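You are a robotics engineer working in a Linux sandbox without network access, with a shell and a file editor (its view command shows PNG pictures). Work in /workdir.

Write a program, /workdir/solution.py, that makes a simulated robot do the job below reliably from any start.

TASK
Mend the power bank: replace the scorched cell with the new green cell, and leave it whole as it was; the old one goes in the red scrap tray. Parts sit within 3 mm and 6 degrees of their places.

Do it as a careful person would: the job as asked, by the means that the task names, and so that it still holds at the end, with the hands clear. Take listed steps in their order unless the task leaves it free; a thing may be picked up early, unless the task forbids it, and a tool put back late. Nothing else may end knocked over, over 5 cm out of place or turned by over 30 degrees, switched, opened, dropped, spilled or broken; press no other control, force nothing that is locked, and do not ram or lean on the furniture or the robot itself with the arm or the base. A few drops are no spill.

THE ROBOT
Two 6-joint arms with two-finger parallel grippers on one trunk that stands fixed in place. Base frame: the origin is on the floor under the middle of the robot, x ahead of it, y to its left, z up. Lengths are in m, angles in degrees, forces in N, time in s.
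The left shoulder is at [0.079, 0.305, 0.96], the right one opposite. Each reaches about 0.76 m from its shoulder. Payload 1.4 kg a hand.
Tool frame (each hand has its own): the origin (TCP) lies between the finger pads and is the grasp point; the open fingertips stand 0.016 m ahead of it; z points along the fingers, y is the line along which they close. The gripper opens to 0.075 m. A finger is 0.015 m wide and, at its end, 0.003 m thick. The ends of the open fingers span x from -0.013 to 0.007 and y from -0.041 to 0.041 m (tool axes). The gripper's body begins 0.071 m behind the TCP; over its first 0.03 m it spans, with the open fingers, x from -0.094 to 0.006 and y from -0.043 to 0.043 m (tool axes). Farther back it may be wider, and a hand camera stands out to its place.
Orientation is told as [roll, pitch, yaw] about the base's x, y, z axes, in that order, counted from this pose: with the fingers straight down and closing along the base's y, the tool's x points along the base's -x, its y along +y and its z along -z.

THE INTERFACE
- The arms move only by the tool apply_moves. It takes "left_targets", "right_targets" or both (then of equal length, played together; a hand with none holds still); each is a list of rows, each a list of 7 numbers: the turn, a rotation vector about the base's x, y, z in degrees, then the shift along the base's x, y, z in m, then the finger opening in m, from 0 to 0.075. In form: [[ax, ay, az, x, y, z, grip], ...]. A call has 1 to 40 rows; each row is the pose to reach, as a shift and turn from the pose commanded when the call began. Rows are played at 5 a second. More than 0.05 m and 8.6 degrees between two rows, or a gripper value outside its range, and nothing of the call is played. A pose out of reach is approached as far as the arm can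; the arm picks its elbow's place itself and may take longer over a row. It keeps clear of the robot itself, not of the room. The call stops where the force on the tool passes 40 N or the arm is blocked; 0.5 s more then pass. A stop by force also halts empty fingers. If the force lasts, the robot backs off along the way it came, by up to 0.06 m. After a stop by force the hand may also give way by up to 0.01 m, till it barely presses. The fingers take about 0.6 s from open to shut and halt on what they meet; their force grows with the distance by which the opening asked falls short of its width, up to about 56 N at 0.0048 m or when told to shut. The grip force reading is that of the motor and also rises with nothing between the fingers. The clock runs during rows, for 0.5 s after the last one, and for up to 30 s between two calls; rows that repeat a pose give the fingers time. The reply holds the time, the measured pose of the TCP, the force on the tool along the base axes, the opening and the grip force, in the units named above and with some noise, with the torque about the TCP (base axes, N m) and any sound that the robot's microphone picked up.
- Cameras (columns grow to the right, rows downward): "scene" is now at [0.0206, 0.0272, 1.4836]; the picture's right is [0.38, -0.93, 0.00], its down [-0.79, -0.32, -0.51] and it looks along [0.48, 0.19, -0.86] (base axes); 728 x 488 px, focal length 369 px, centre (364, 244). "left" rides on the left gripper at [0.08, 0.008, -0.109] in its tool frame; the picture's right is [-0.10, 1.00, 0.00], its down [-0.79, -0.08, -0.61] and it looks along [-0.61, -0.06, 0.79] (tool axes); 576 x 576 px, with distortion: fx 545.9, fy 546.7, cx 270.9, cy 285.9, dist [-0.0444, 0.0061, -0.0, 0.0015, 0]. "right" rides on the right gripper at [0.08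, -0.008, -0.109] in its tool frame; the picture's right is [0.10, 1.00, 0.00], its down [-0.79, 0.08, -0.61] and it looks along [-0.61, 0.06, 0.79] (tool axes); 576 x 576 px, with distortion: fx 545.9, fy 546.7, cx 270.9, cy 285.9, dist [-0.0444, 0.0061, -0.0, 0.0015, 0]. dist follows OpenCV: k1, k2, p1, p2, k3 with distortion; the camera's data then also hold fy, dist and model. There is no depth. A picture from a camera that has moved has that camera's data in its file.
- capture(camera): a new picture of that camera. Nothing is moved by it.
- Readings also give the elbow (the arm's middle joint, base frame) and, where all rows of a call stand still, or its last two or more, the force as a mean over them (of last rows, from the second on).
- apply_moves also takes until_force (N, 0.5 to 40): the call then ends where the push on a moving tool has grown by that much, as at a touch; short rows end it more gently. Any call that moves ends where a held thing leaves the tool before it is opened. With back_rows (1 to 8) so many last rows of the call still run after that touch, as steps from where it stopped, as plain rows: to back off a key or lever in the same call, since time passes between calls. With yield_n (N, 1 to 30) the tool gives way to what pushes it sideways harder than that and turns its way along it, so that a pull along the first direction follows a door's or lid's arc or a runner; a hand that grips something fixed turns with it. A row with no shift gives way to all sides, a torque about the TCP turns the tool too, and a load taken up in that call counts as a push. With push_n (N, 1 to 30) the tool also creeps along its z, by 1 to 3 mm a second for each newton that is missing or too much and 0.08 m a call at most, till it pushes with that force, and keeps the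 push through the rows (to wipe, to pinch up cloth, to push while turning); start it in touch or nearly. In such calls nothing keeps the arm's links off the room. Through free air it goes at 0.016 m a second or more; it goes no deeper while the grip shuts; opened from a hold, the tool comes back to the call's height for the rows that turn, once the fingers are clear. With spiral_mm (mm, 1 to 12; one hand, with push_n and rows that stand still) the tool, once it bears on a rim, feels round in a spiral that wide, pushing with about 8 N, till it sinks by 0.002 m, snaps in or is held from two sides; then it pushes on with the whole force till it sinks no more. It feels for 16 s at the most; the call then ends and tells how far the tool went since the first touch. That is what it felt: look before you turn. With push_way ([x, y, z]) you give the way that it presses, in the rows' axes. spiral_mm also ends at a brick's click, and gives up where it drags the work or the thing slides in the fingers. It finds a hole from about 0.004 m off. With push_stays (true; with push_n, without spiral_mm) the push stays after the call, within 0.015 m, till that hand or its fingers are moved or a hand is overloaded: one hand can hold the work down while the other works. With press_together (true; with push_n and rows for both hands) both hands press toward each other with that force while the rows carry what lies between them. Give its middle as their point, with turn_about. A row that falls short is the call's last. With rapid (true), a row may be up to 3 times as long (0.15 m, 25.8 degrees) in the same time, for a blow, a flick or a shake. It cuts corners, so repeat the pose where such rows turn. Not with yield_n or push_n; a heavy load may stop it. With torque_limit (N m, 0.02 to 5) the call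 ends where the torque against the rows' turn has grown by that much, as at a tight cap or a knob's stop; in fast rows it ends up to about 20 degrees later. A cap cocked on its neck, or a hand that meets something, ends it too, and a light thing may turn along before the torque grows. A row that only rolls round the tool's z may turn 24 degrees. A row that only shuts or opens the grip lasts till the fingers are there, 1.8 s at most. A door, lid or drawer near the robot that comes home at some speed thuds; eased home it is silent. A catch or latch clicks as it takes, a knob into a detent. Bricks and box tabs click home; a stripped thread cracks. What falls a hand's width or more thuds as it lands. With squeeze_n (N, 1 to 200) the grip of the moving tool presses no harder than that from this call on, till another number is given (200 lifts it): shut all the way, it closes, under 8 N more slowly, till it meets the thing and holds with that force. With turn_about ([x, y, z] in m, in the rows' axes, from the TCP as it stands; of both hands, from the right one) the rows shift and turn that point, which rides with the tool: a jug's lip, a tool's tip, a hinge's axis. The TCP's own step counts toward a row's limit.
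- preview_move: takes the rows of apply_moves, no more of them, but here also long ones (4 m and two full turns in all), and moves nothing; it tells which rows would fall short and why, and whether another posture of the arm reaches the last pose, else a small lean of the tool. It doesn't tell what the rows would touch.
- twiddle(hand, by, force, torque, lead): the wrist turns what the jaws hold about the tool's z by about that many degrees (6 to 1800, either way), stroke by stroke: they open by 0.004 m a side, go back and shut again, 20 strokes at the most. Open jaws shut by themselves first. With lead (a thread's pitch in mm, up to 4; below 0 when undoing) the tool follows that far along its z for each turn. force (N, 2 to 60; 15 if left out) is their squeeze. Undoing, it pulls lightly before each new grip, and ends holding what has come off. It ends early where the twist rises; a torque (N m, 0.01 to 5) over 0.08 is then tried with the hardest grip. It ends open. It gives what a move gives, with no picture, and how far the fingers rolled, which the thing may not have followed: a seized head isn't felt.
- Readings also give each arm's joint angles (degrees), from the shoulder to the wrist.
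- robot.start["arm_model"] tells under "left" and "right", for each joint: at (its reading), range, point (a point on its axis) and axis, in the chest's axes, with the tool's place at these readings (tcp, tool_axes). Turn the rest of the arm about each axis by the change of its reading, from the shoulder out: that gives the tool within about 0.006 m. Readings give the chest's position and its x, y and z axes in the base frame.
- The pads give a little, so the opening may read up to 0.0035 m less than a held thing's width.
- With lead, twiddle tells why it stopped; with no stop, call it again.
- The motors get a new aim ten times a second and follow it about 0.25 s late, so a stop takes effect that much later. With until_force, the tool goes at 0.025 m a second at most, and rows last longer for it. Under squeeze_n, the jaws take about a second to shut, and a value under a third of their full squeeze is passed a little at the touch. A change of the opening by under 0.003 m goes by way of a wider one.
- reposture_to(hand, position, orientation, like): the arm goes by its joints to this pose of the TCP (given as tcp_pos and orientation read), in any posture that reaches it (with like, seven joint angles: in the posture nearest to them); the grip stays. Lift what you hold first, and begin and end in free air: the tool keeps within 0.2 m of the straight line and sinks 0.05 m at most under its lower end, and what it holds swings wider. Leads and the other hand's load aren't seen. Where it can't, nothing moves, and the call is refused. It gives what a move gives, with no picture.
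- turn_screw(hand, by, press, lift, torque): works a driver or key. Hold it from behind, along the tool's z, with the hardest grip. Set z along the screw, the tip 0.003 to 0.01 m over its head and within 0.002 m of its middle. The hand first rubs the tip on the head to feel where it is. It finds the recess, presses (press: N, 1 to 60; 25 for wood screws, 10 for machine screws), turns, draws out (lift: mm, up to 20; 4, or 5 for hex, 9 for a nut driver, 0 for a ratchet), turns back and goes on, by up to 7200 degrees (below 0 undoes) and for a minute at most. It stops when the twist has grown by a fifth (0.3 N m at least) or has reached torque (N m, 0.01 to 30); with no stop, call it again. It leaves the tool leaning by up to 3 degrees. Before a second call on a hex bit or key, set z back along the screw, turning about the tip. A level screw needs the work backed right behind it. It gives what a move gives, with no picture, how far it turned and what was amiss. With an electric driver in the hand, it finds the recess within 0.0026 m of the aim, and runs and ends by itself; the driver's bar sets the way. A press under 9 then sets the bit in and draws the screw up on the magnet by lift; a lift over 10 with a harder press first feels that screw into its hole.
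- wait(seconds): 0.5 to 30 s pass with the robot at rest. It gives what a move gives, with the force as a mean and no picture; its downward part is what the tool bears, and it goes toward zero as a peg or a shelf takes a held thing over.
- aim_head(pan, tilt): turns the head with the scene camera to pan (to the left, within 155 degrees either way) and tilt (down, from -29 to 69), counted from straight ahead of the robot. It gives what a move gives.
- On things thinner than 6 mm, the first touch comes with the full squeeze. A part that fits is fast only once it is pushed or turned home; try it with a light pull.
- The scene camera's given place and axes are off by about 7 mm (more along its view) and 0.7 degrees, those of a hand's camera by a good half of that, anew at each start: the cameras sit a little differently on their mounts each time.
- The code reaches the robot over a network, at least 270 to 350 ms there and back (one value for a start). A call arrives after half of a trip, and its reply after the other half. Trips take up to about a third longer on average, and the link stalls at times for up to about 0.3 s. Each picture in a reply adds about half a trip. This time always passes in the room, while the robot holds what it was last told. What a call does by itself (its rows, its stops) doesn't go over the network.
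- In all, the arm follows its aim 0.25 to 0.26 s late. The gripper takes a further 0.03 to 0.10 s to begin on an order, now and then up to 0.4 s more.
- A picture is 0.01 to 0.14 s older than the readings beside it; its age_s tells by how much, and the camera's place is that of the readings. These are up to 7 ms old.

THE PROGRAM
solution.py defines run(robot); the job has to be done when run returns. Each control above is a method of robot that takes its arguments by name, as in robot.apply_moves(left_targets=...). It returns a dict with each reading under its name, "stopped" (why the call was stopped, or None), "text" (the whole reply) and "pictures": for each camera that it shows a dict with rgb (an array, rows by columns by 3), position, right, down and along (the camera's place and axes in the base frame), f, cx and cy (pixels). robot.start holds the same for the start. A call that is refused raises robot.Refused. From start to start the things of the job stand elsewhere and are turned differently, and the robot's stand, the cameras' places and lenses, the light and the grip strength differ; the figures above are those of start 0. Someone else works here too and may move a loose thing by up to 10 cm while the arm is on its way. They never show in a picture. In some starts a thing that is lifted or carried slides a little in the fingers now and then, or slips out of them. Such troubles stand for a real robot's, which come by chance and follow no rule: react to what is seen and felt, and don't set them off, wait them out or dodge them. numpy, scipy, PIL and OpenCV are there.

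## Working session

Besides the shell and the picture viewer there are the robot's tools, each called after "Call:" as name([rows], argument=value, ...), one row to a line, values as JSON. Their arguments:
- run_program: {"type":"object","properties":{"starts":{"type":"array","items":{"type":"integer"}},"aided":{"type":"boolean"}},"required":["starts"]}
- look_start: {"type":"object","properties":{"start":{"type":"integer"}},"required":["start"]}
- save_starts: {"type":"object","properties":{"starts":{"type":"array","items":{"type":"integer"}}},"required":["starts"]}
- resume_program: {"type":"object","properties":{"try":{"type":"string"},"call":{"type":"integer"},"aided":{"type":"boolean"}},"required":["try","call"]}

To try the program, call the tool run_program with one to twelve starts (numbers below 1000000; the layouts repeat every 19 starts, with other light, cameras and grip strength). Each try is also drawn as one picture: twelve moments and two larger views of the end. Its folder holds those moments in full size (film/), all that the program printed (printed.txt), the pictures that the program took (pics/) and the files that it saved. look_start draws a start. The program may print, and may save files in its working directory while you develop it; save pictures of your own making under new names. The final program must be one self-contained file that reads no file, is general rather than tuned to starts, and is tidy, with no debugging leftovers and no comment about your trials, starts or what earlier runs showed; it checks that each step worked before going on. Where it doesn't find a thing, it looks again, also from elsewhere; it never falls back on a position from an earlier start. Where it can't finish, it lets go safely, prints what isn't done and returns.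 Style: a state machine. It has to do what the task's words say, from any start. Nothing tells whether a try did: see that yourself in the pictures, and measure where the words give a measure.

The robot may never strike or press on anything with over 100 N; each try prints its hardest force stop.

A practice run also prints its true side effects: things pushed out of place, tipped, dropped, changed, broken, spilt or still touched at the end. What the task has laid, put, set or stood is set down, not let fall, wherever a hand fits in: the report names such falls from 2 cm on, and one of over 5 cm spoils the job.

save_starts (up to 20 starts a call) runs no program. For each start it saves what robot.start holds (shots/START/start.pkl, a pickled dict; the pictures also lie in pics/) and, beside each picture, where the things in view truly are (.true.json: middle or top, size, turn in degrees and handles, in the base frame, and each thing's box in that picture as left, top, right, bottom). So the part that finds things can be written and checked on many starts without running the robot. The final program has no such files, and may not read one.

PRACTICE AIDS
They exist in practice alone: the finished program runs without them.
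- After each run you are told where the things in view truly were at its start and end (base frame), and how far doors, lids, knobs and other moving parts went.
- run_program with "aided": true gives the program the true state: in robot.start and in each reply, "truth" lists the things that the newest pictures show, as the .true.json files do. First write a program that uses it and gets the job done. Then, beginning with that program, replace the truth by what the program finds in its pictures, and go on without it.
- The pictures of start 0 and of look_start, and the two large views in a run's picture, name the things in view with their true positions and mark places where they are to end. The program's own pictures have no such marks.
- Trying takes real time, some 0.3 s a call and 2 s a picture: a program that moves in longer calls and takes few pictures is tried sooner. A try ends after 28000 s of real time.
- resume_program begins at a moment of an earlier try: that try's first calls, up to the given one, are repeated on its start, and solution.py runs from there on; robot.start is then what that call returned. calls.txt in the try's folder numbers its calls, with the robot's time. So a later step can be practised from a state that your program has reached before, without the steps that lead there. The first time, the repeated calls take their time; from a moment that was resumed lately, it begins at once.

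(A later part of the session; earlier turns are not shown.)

View /workdir/v/sc0.png

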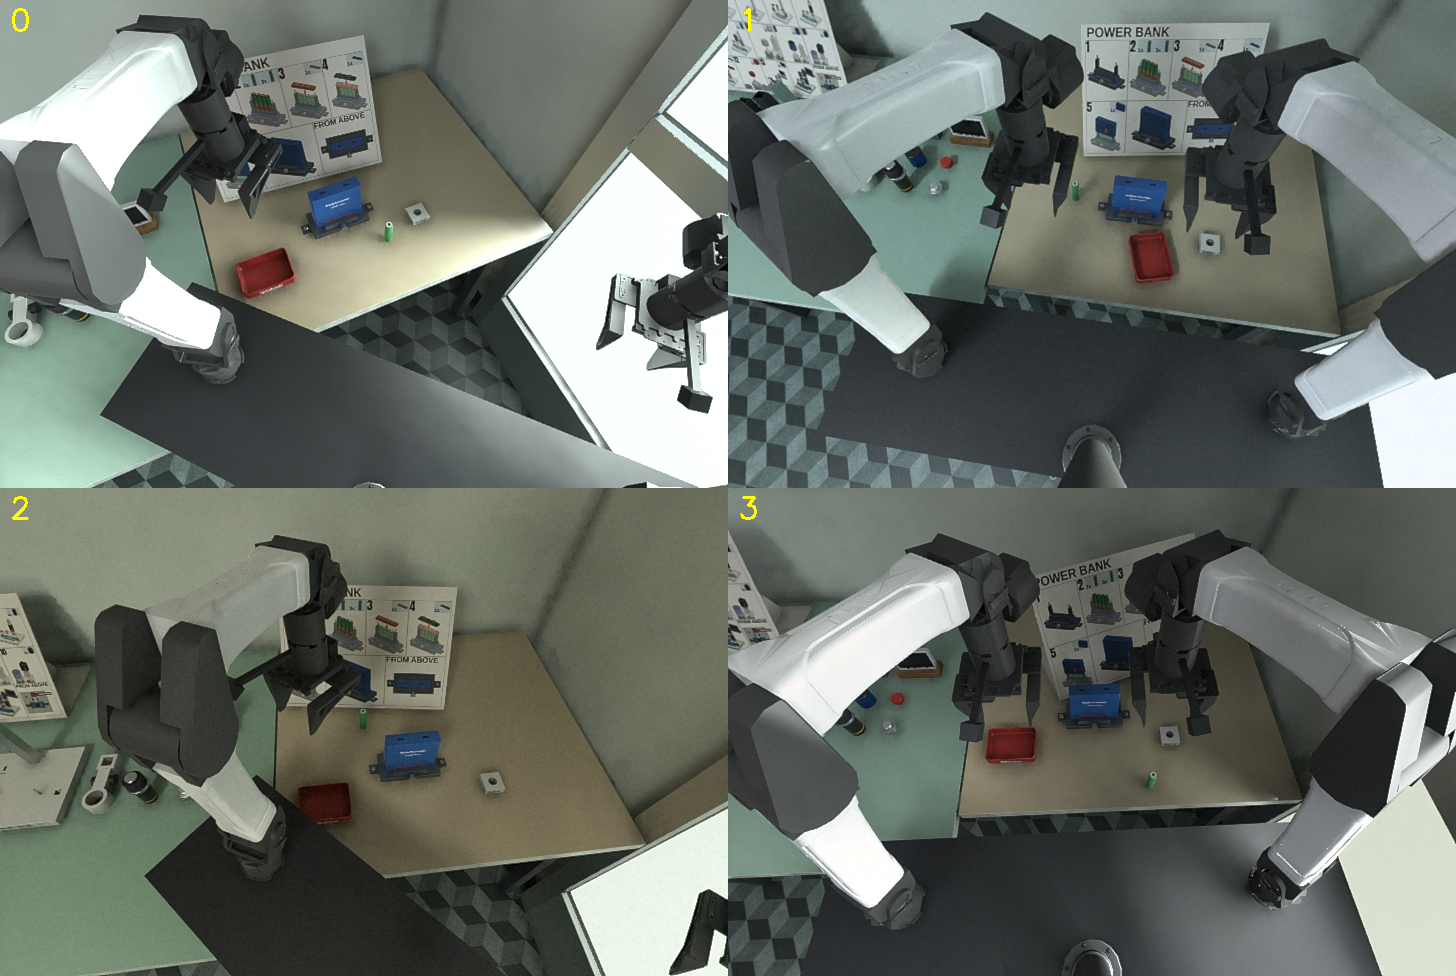

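View /workdir/v/sc1.png

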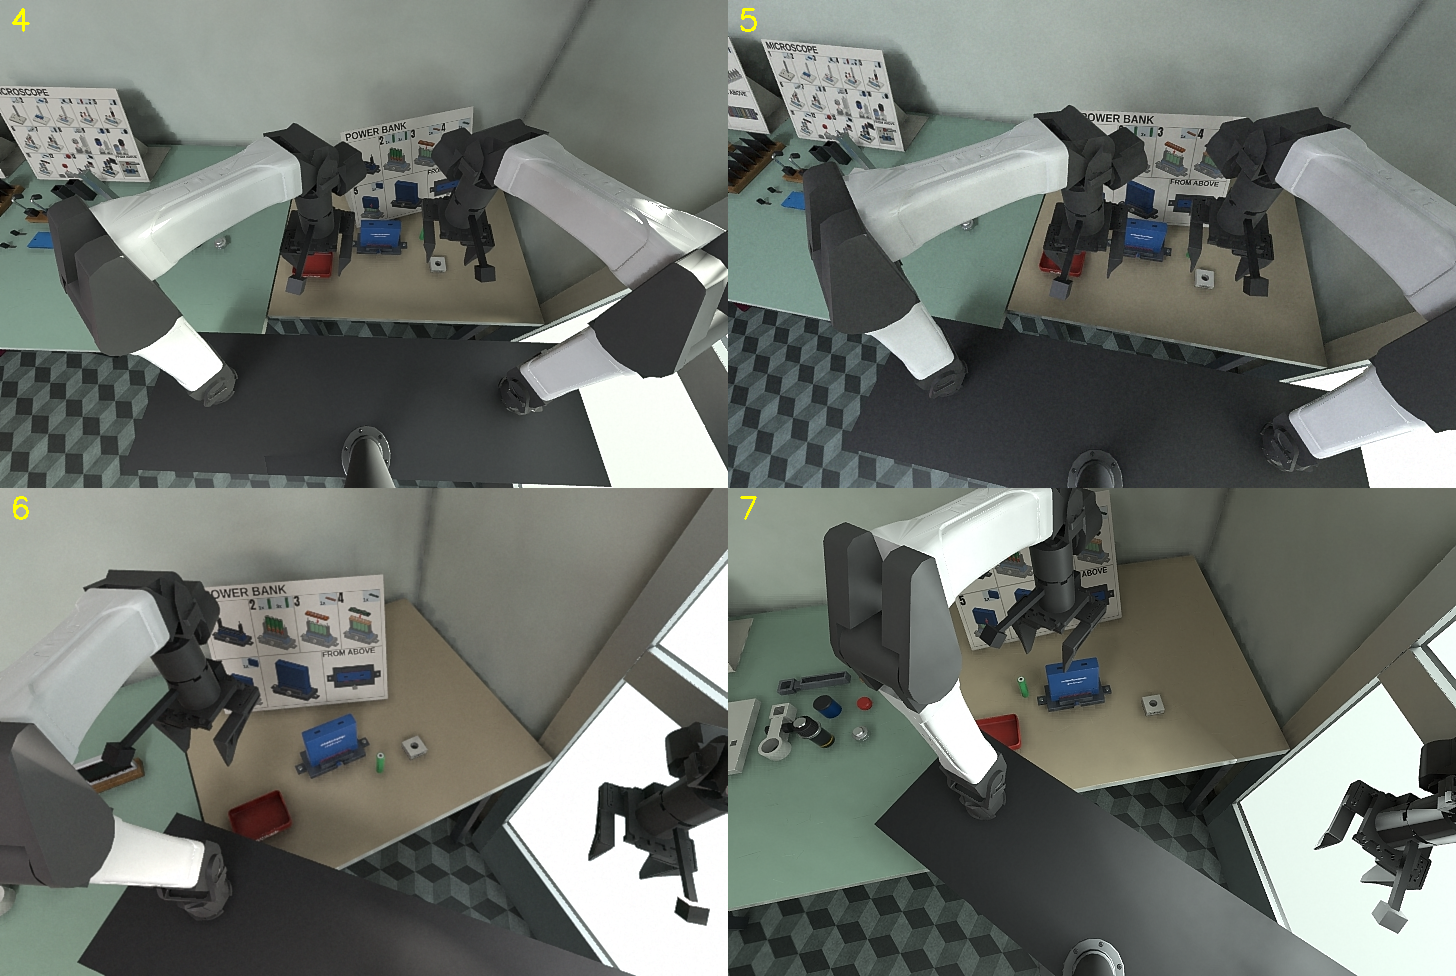

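View /workdir/v/sc2.png

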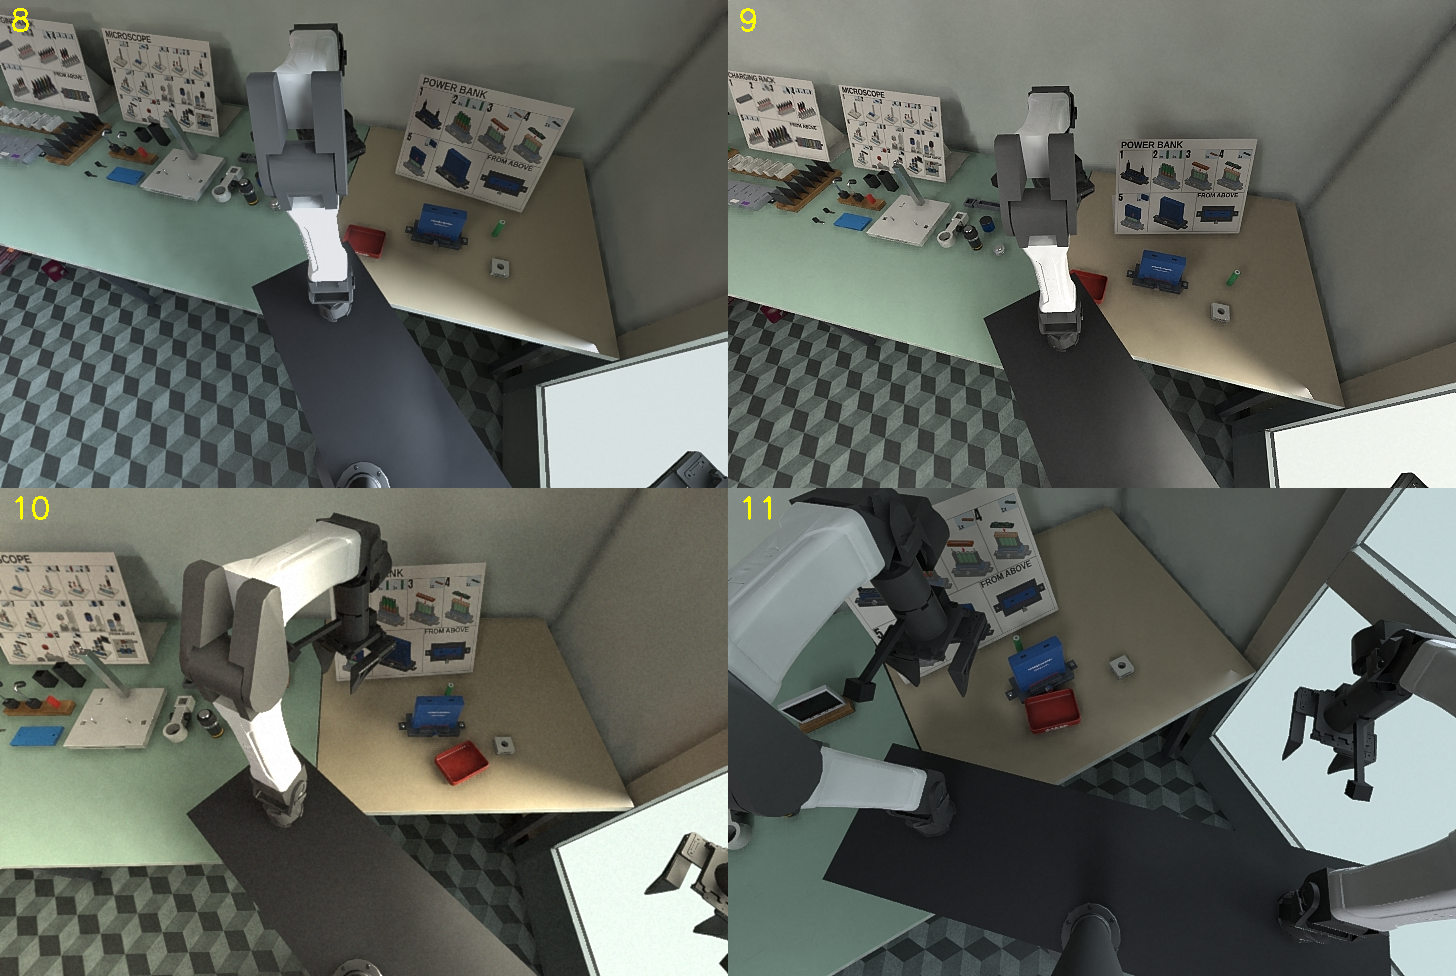

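View /workdir/v/sc3.png

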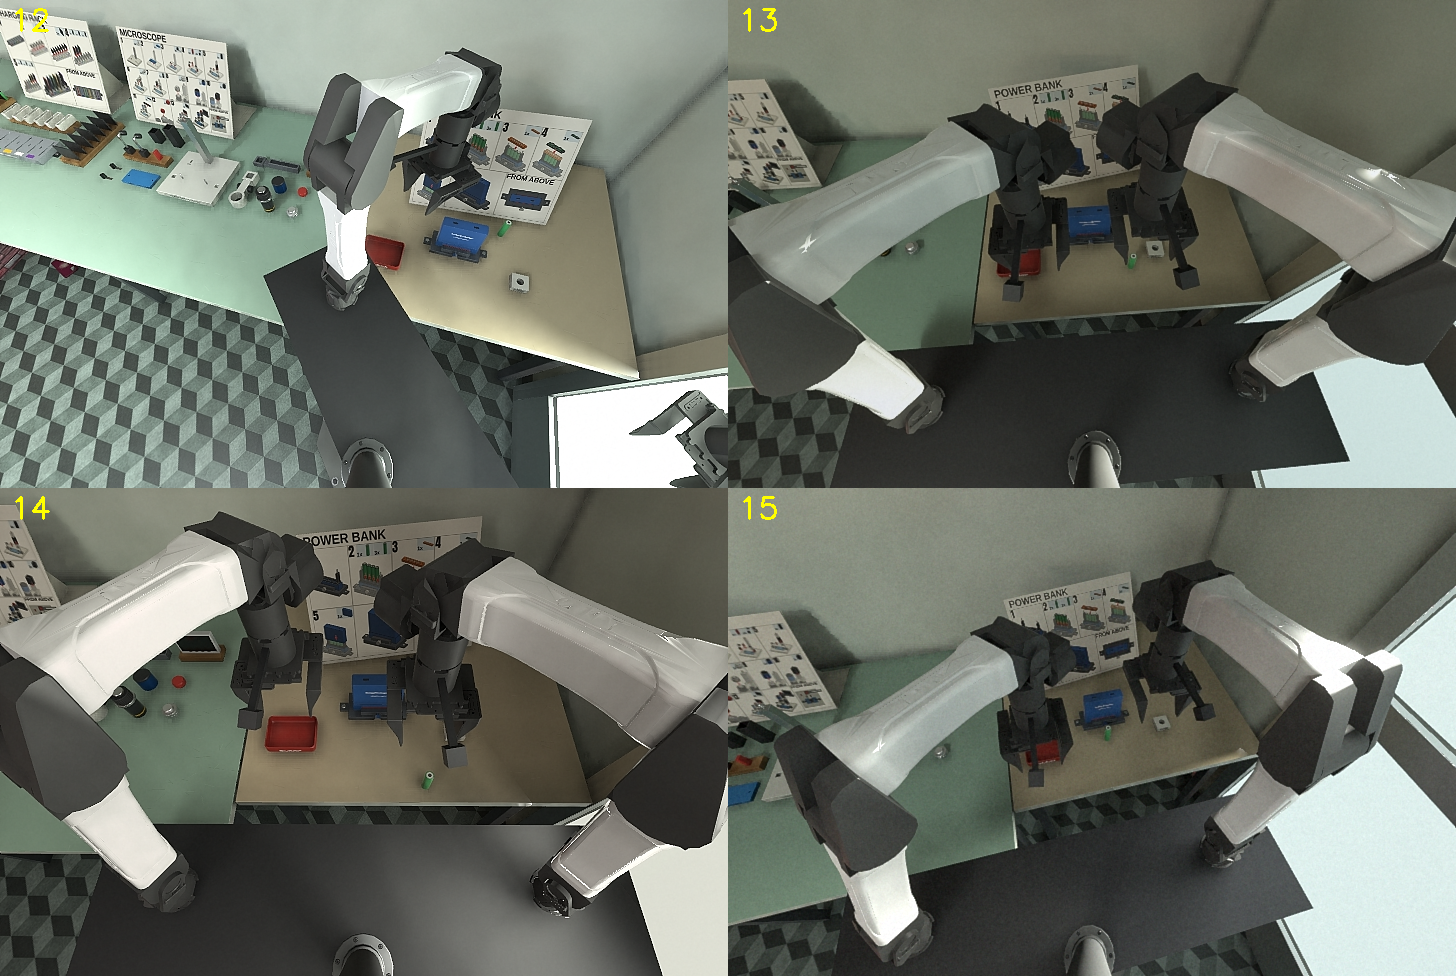

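View /workdir/v/sc4.png

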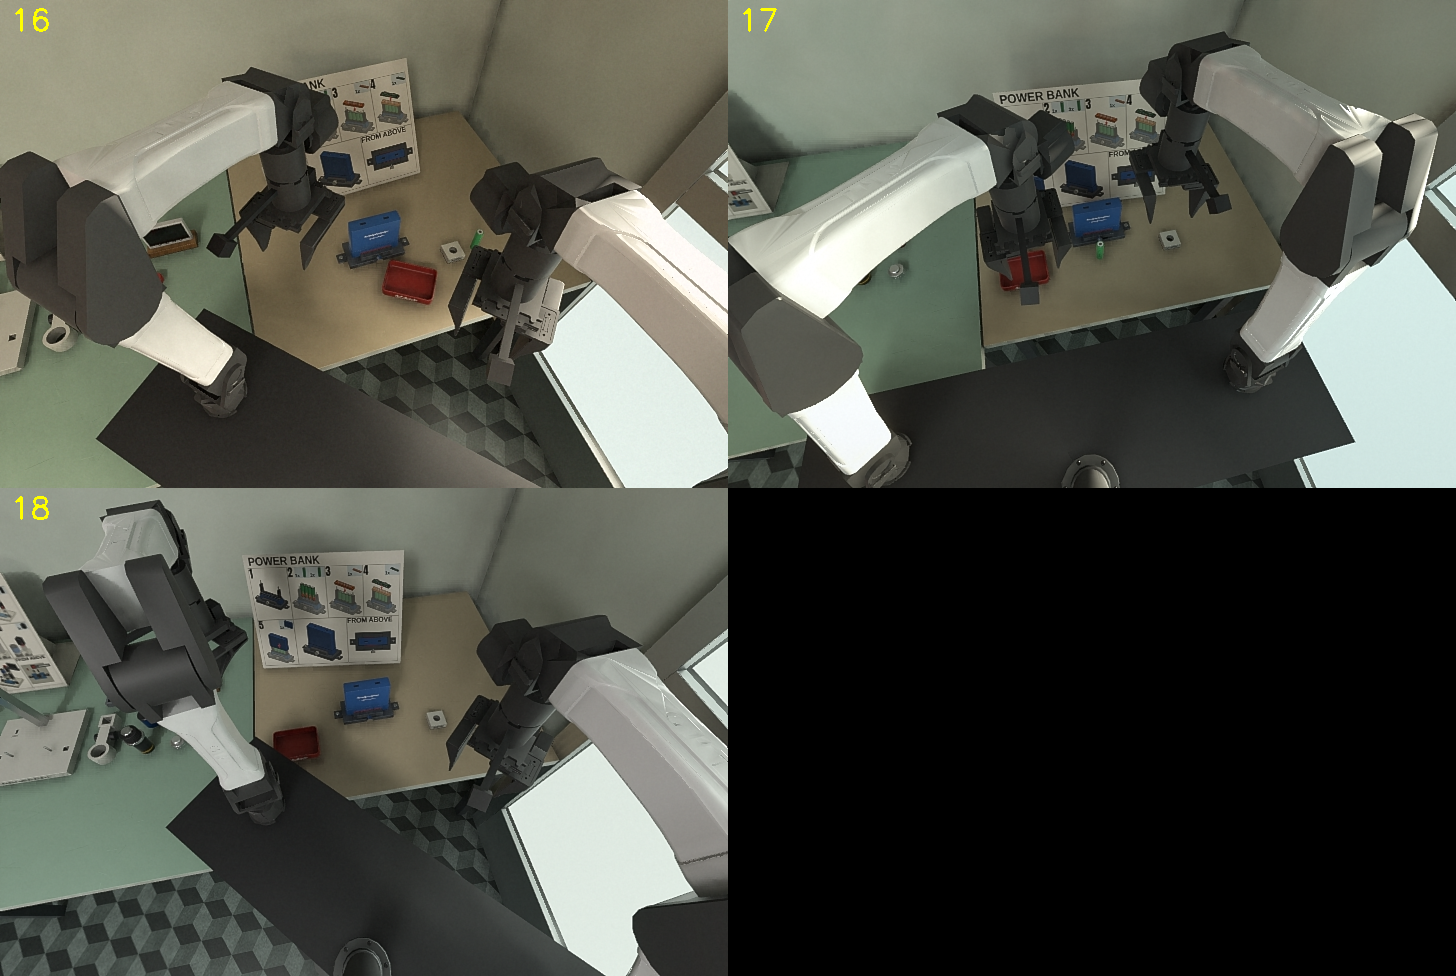

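```bash
cd /workdir && cat > explib.py <<'EOF'
import numpy as np, cv2, json, pickle
from scipy.spatial.transform import Rotation as Rot
R0=np.diag([-1.,1.,-1.])
def Rof(o): return Rot.from_euler('xyz',o,degrees=True).as_matrix()@R0
class Arm:
    def __init__(s,robot,side):
        s.r=robot; s.side=side; s.last=robot.start; s.grip=min(0.075,robot.start[side+'_finger_gap']+0.0002)
        s.cp=s.p.copy(); s.cR=s.R.copy()
    @property
    def p(s): return np.array(s.last[s.side+'_tcp_pos'])
    @property
    def R(s): return Rof(s.last[s.side+'_orientation'])
    def show(s,tag=''):
        l=s.last;h=s.side
        print(tag,'t',l['clock'],'cmd',s.cp.round(4),'p',l[h+'_tcp_pos'],'o',l[h+'_orientation'],'F',l[h+'_ft_force'],'gap',l[h+'_finger_gap'],l[h+'_grip_force'],'q',l[h+'_joint angles'],'stop',l['stopped'],list(l.get('pictures',{})), {k:v for k,v in l.items() if 'sound' in k or 'heard' in k})
    def go(s,p=None,o=None,grip=None,step=0.03,astep=7,hold=0,**kw):
        p=s.cp if p is None else np.array(p,float)
        R=s.cR if o is None else Rof(o)
        if grip is not None: s.grip=grip
        d=p-s.cp; rv=Rot.from_matrix(R@s.cR.T).as_rotvec(degrees=True)
        n=int(max(1,np.ceil(np.linalg.norm(d)/step),np.ceil(np.linalg.norm(rv)/astep)))
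        n=min(n,40-hold)
        rows=[[*(rv*k/n),*(d*k/n),s.grip] for k in list(range(1,n+1))+[n]*hold]
        rows=[[float(x) for x in r] for r in rows]
        s.last=s.r.apply_moves(**{s.side+'_targets':rows},**kw)
        s.cp=p.copy(); s.cR=R
        if s.last['stopped']:
            print(s.last['text']); s.cp=s.p.copy(); s.cR=s.R.copy()
        s.show('go')
        return s.last
    def cap(s,cam=None):
        r=s.r.capture(camera=cam or s.side)
        if 'truth' in r: print('   truth',r['truth'])
        return r
EOF
cat > solution.py <<'EOF'
import sys; sys.path.insert(0,'/workdir')
from explib import *
def run(robot):
    print([m for m in dir(robot) if not m.startswith('_')])
    L=Arm(robot,'left'); Rr=Arm(robot,'right')
    r=Rr.go([0.3,-0.33,1.0])
    print(r['text']); print(r.keys())
    L.go([0.45,0.05,1.0],[0,-30,0]); r=L.cap(); print(r['text']); print(r.keys())
    L.go([0.50,0.06,0.98],[0,-30,0]); L.cap()
    L.go([0.50,-0.06,0.98],[0,-30,0]); L.cap()
    L.go([0.50,-0.16,0.98],[0,-30,0]); L.cap()
    L.go([0.49,-0.16,0.90],[0,-20,0]); L.cap()
    L.go([0.49,-0.06,0.90],[0,-20,0]); L.cap()
    L.go([0.49,0.06,0.90],[0,-20,0]); L.cap()
    L.go([0.42,-0.03,0.90],[0,0,0]); L.cap()
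    L.go([0.42,-0.03,0.82],[0,-20,0]); L.cap()
    L.go([0.42,-0.03,0.90],[0,0,0]);
    L.go([0.48,-0.03,0.90],[0,25,0]); L.cap()
    L.go([0.48,0.03,0.89],[0,0,-90]); L.cap()
    L.cap('scene')
EOF
```

```text
(no output)
```

Call:
run_program(starts=[1], aided=true)

```text
start 1: the program ran to its end; ended at 28 s after 25 calls; force stops 0; side effects: none; picture: runs/002_start1/film.png
truly, at the start (base frame, m): new green cell middle [0.495, 0.121, 0.763], turned 28.0 degrees; blue cover middle [0.48, -0.03, 0.807], turned -90.0 degrees; red scrap tray top [0.354, -0.076, 0.734], turned 15.0 degrees; red scrap tray middle [0.354, -0.076, 0.742], turned 15.0 degrees; white cell holder middle [0.41, -0.21, 0.739], turned -90.0 degrees; silver lens adapter middle [0.465, 0.475, 0.742], turned -90.0 degrees
truly, at the end (base frame, m): new green cell middle [0.495, 0.121, 0.763], turned 28.0 degrees; blue cover middle [0.48, -0.03, 0.807], turned -90.0 degrees; red scrap tray top [0.354, -0.076, 0.734], turned 15.0 degrees; red scrap tray middle [0.354, -0.076, 0.742], turned 15.0 degrees; white cell holder middle [0.41, -0.21, 0.739], turned -90.0 degrees; silver lens adapter middle [0.465, 0.475, 0.742], turned -90.0 degrees; small monitor middle [0.645, 0.435, 0.775], turned -90.0 degrees; red column knob middle [0.55, 0.475, 0.739], turned -90.0 degrees; wooden monitor holder middle [0.645, 0.435, 0.739], turned -90.0 degrees; power bank leaflet middle [0.758, -0.069, 0.863], turned -81.0 degrees
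0.0, 'tilt': 0, 'foot_top_z': [0.73, 0.748]}, {'name': 'silver lens adapter', 'centre': [0.465, 0.475, 0.742], 'size': [0.036, 0.036, 0.024], 'yaw': -90.0, 'tilt': 0, 'foot_top_z': [0.73, 0.754]}, {'name': 'small monitor', 'centre': [0.645, 0.435, 0.775], 'size': [0.1, 0.014, 0.08], 'yaw': -90.0, 'tilt': 0, 'foot_top_z': [0.735, 0.815]}, {'name': 'red column knob', 'centre': [0.55, 0.475, 0.739], 'size': [0.032, 0.031, 0.018], 'yaw': -90.0, 'tilt': 0, 'foot_top_z': [0.73, 0.748]}, {'name': 'wooden monitor holder', 'centre': [0.645, 0.435, 0.739], 'size': [0.112, 0.044, 0.018], 'yaw': -90.0, 'tilt': 0, 'foot_top_z': [0.73, 0.748]}, {'name': 'zoom lens', 'centre': [0.465, 0.555, 0.776], 'size': [0.046, 0.046, 0.092], 'yaw': -90.0, 'tilt': 0, 'foot_top_z': [0.73, 0.822]}, {'name': 'power bank leaflet', 'centre': [0.758, -0.069, 0.863], 'size': [0.42, 0.193, 0.265], 'yaw': -81.0, 'tilt': 0, 'foot_top_z': [0.73, 0.995]}, {'name': 'blue camera', 'centre': [0.55, 0.555, 0.75], 'size': [0.042, 0.042, 0.041], 'yaw': -90.0, 'tilt': 0, 'foot_top_z': [0.73, 0.771]}]
   truth [{'name': 'new green cell', 'centre': [0.495, 0.121, 0.763], 'size': [0.018, 0.018, 0.065], 'yaw': 28.0, 'tilt': 0, 'foot_top_z': [0.73, 0.795]}, {'name': 'blue cover', 'centre': [0.48, -0.03, 0.807], 'size': [0.116, 0.03, 0.078], 'yaw': -90.0, 'tilt': 0, 'foot_top_z': [0.768, 0.846]}, {'name': 'red scrap tray', 'top': [0.354, -0.076, 0.734], 'size': [0.106, 0.076], 'yaw': 15.0}, {'name': 'red scrap tray', 'centre': [0.354, -0.076, 0.742], 'size': [0.115, 0.085, 0.024], 'yaw': 15.0, 'tilt': 0, 'foot_top_z': [0.73, 0.754]}, {'name': 'white cell holder', 'centre': [0.41, -0.21, 0.739], 'size': [0.044, 0.044, 0.018], 'yaw': -90.0, 'tilt': 0, 'foot_top_z': [0.73, 0.748]}, {'name': 'silver lens adapter', 'centre': [0.465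, 0.475, 0.742], 'size': [0.036, 0.036, 0.024], 'yaw': -90.0, 'tilt': 0, 'foot_top_z': [0.73, 0.754]}, {'name': 'small monitor', 'centre': [0.645, 0.435, 0.775], 'size': [0.1, 0.014, 0.08], 'yaw': -90.0, 'tilt': 0, 'foot_top_z': [0.735, 0.815]}, {'name': 'red column knob', 'centre': [0.55, 0.475, 0.739], 'size': [0.032, 0.031, 0.018], 'yaw': -90.0, 'tilt': 0, 'foot_top_z': [0.73, 0.748]}, {'name': 'wooden monitor holder', 'centre': [0.645, 0.435, 0.739], 'size': [0.112, 0.044, 0.018], 'yaw': -90.0, 'tilt': 0, 'foot_top_z': [0.73, 0.748]}, {'name': 'power bank leaflet', 'centre': [0.758, -0.069, 0.863], 'size': [0.42, 0.193, 0.265], 'yaw': -81.0, 'tilt': 0, 'foot_top_z': [0.73, 0.995]}]
```

```bash
cd /workdir && ls -R runs | head -70; grep -v "truth \[" runs/002_start1/printed.txt | cut -c1-400; cat runs/002_start1/calls.txt | cut -c1-200 | head
```

```text
runs:
002_start1

runs/002_start1:
calls.txt
film
film.png
pics
printed.txt
solution.py

runs/002_start1/film:
00_0s.png
01_6s.png
02_6s.png
03_12s.png
04_12s.png
05_18s.png
06_18s.png
07_23s.png
08_23s.png
09_28s.png
10_28s.png
11_28s.png

runs/002_start1/pics:
000_left.json
000_left.png
000_right.json
000_right.png
000_scene.json
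000_scene.png
003_left.json
003_left.png
006_left.json
006_left.png
008_left.json
008_left.png
010_left.json
010_left.png
013_left.json
013_left.png
015_left.json
015_left.png
017_left.json
017_left.png
020_left.json
020_left.png
022_left.json
022_left.png
026_left.json
026_left.png
028_left.json
028_left.png
029_scene.json
029_scene.png
['Refused', 'start']
go t 2.1 cmd [ 0.3  -0.33  1.  ] p [0.3, -0.3298, 1.0] o [-0.2, 0.3, 0.1] F [0.9, 0.5, 0.4] gap 0.0749 0.0 q [-5.9, 3.3, 0.0, 96.7, 80.3, 90.2, -6.0] stop None [] {}
clock: 2.1
left_tcp_pos: [0.2966, 0.151, 1.001]
left_orientation: [-0.2, 0.2, -0.2]
left_ft_force: [-0.3, 0.5, -0.8]
left_ft_torque: [-0.01, 0.0, 0.02]
left_finger_gap: 0.0749
left_grip_force: 0.1
left_joint angles: [27.8, 10.2, 0.0, 88.7, 81.2, 89.7, 27.6]
left_elbow: [0.119, 0.2689, 1.2199]
right_tcp_pos: [0.3, -0.3298, 1.0]
right_orientation: [-0.2, 0.3, 0.1]
right_ft_force: [0.9, 0.5, 0.4]
right_ft_torque: [-0.03, 0.0, -0.03]
right_finger_gap: 0.0749
right_grip_force: 0.0
right_joint angles: [-5.9, 3.3, 0.0, 96.7, 80.3, 90.2, -6.0]
right_elbow: [0.0951, -0.304, 1.2242]
right joints allow a turn about the tool's z of: [130.0, -120.0]
chest position: [-0.0001, -0.0, 0.9601]
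chest axes: [[1.0, 0.0, 0.0], [0.0, 1.0, 0.0], [0.0, 0.0, 1.0]]
head pan, tilt: [8.4, 63.6]
dict_keys(['stopped', 'text', 'clock', 'left_tcp_pos', 'left_orientation', 'left_ft_force', 'left_ft_torque', 'left_finger_gap', 'left_grip_force', 'left_joint angles', 'left_elbow', 'right_tcp_pos', 'right_orientation', 'right_ft_force', 'right_ft_torque', 'right_finger_gap', 'right_grip_force', 'right_joint angles', 'right_elbow', "right joints allow a turn about the tool's z of", 'chest positio
go t 4.3 cmd [0.45 0.05 1.  ] p [0.4473, 0.0517, 1.0017] o [-0.1, -29.6, 0.1] F [2.1, -2.2, 1.7] gap 0.0749 0.0 q [35.8, 28.0, 0.0, 66.1, 61.2, 106.8, 32.2] stop None [] {}
taken
dict_keys(['stopped', 'text', 'taken', 'truth', 'pictures'])
go t 6.2 cmd [0.5  0.06 0.98] p [0.4963, 0.0623, 0.9813] o [0.4, -29.7, 0.0] F [-5.1, 2.3, -2.2] gap 0.0749 0.0 q [31.3, 36.9, 0.0, 57.0, 60.4, 105.2, 27.9] stop None [] {}
go t 8.1 cmd [ 0.5  -0.06  0.98] p [0.498, -0.0095, 0.98] o [-0.1, -29.8, -0.3] F [0.9, -0.9, -0.3] gap 0.0749 0.0 q [38.1, 58.9, 0.0, 17.2, 79.5, 107.6, 33.9] stop None [] {}
go t 9.6 cmd [ 0.5  -0.16  0.98] p [0.4981, -0.0104, 0.9828] o [-0.5, -30.2, -0.1] F [-1.4, 0.9, -0.4] gap 0.0749 0.0 q [38.2, 58.8, 0.0, 16.8, 79.5, 107.6, 34.0] stop None [] {}
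go t 11.6 cmd [ 0.49 -0.16  0.9 ] p [0.4885, -0.0119, 0.9048] o [-0.2, -20.8, -0.2] F [3.8, -2.5, 1.9] gap 0.0749 0.0 q [37.1, 59.1, 0.0, 32.9, 71.0, 102.1, 35.1] stop None [] {}
go t 13.7 cmd [ 0.49 -0.06  0.9 ] p [0.488, 0.0882, 0.8978] o [0.3, -20.0, -0.1] F [3.6, -2.1, 0.3] gap 0.0749 0.1 q [27.3, 40.2, 0.0, 68.6, 53.5, 99.2, 25.8] stop None [] {}
go t 15.8 cmd [0.49 0.06 0.9 ] p [0.4882, 0.209, 0.8992] o [0.1, -19.7, 0.3] F [1.5, -0.3, 0.6] gap 0.0749 0.1 q [12.4, 29.9, 0.0, 85.0, 45.9, 94.3, 12.0] stop None [] {}
go t 18.0 cmd [ 0.42 -0.03  0.9 ] p [0.4184, 0.1207, 0.9006] o [-0.1, -0.3, 0.0] F [-4.7, 2.0, -1.2] gap 0.0749 0.1 q [24.1, 39.5, 0.0, 69.3, 70.8, 90.1, 24.0] stop None [] {}
go t 19.9 cmd [ 0.42 -0.03  0.82] p [0.419, 0.1185, 0.8186] o [0.0, -19.6, -0.2] F [2.3, -1.9, -0.5] gap 0.0749 0.0 q [27.8, 29.6, 0.0, 104.8, 28.0, 98.9, 26.2] stop None [] {}
go t 21.9 cmd [ 0.42 -0.03  0.9 ] p [0.4154, 0.119, 0.9012] o [0.2, -0.2, 0.1] F [-0.7, 0.5, -0.5] gap 0.0749 0.1 q [24.5, 39.2, 0.0, 69.8, 70.9, 90.2, 24.6] stop None [] {}
go t 23.1 cmd [ 0.48 -0.03  0.9 ] p [0.4344, 0.1196, 0.9012] o [0.1, 7.4, 0.2] F [-1.8, 1.3, -0.9] gap 0.0749 0.1 q [22.3, 53.6, 0.0, 46.3, 87.0, 87.2, 22.4] stop None [] {}
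go t 27.2 cmd [0.48 0.03 0.89] p [0.4367, 0.1773, 0.888] o [-0.5, -17.0, -89.8] F [-2.2, -0.6, -1.0] gap 0.0749 0.1 q [17.1, 28.1, 0.0, 89.3, 57.9, 73.6, -72.2] stop None [] {}
1 2.1 s apply_moves
2 4.3 s apply_moves
3 4.7 s capture
4 6.2 s apply_moves
5 6.5 s capture
6 8.1 s apply_moves
7 8.4 s capture
8 9.6 s apply_moves
9 10.0 s capture
10 11.6 s apply_moves
```

View /workdir/runs/002_start1/film.png

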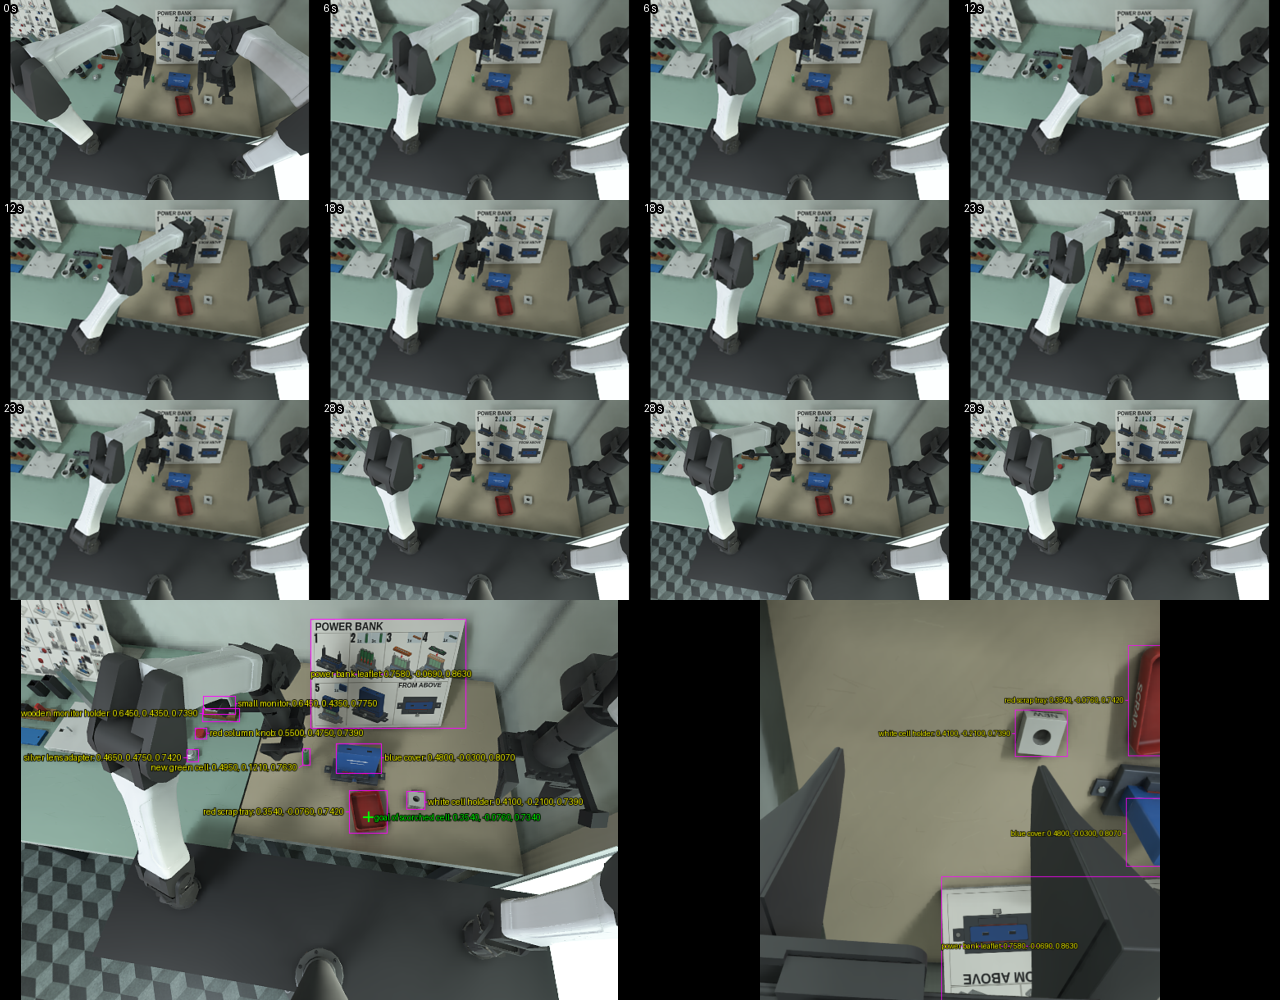

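```bash
cd /workdir && cat > mont.py <<'EOF'
import sys,cv2,numpy as np,glob,os
def mont(files,out,cols=3,rot=True,scale=1.0):
    ims=[]
    for f in files:
        im=cv2.imread(f) if isinstance(f,str) else f
        if rot and im.shape[0]==576 and im.shape[1]==576: im=im[::-1,::-1].copy()
        if scale!=1: im=cv2.resize(im,None,fx=scale,fy=scale,interpolation=cv2.INTER_CUBIC if scale>1 else cv2.INTER_AREA)
        if isinstance(f,str): cv2.putText(im,os.path.basename(f)[:-4],(5,18),0,0.55,(0,255,255),1)
        ims.append(im)
    h=max(i.shape[0] for i in ims); w=max(i.shape[1] for i in ims)
    rows=(len(ims)+cols-1)//cols
    M=np.zeros((rows*h,cols*w,3),np.uint8)
    for k,im in enumerate(ims):
        M[(k//cols)*h:(k//cols)*h+im.shape[0],(k%cols)*w:(k%cols)*w+im.shape[1]]=im
    cv2.imwrite(out,M)
if __name__=='__main__':
    mont(sys.argv[4:],sys.argv[1],int(sys.argv[2]),True,float(sys.argv[3]))
EOF
python3 mont.py v/m.png 2 1.3 runs/002_start1/pics/0{03,06,08,13}_left.png
```

```text
(no output)
```

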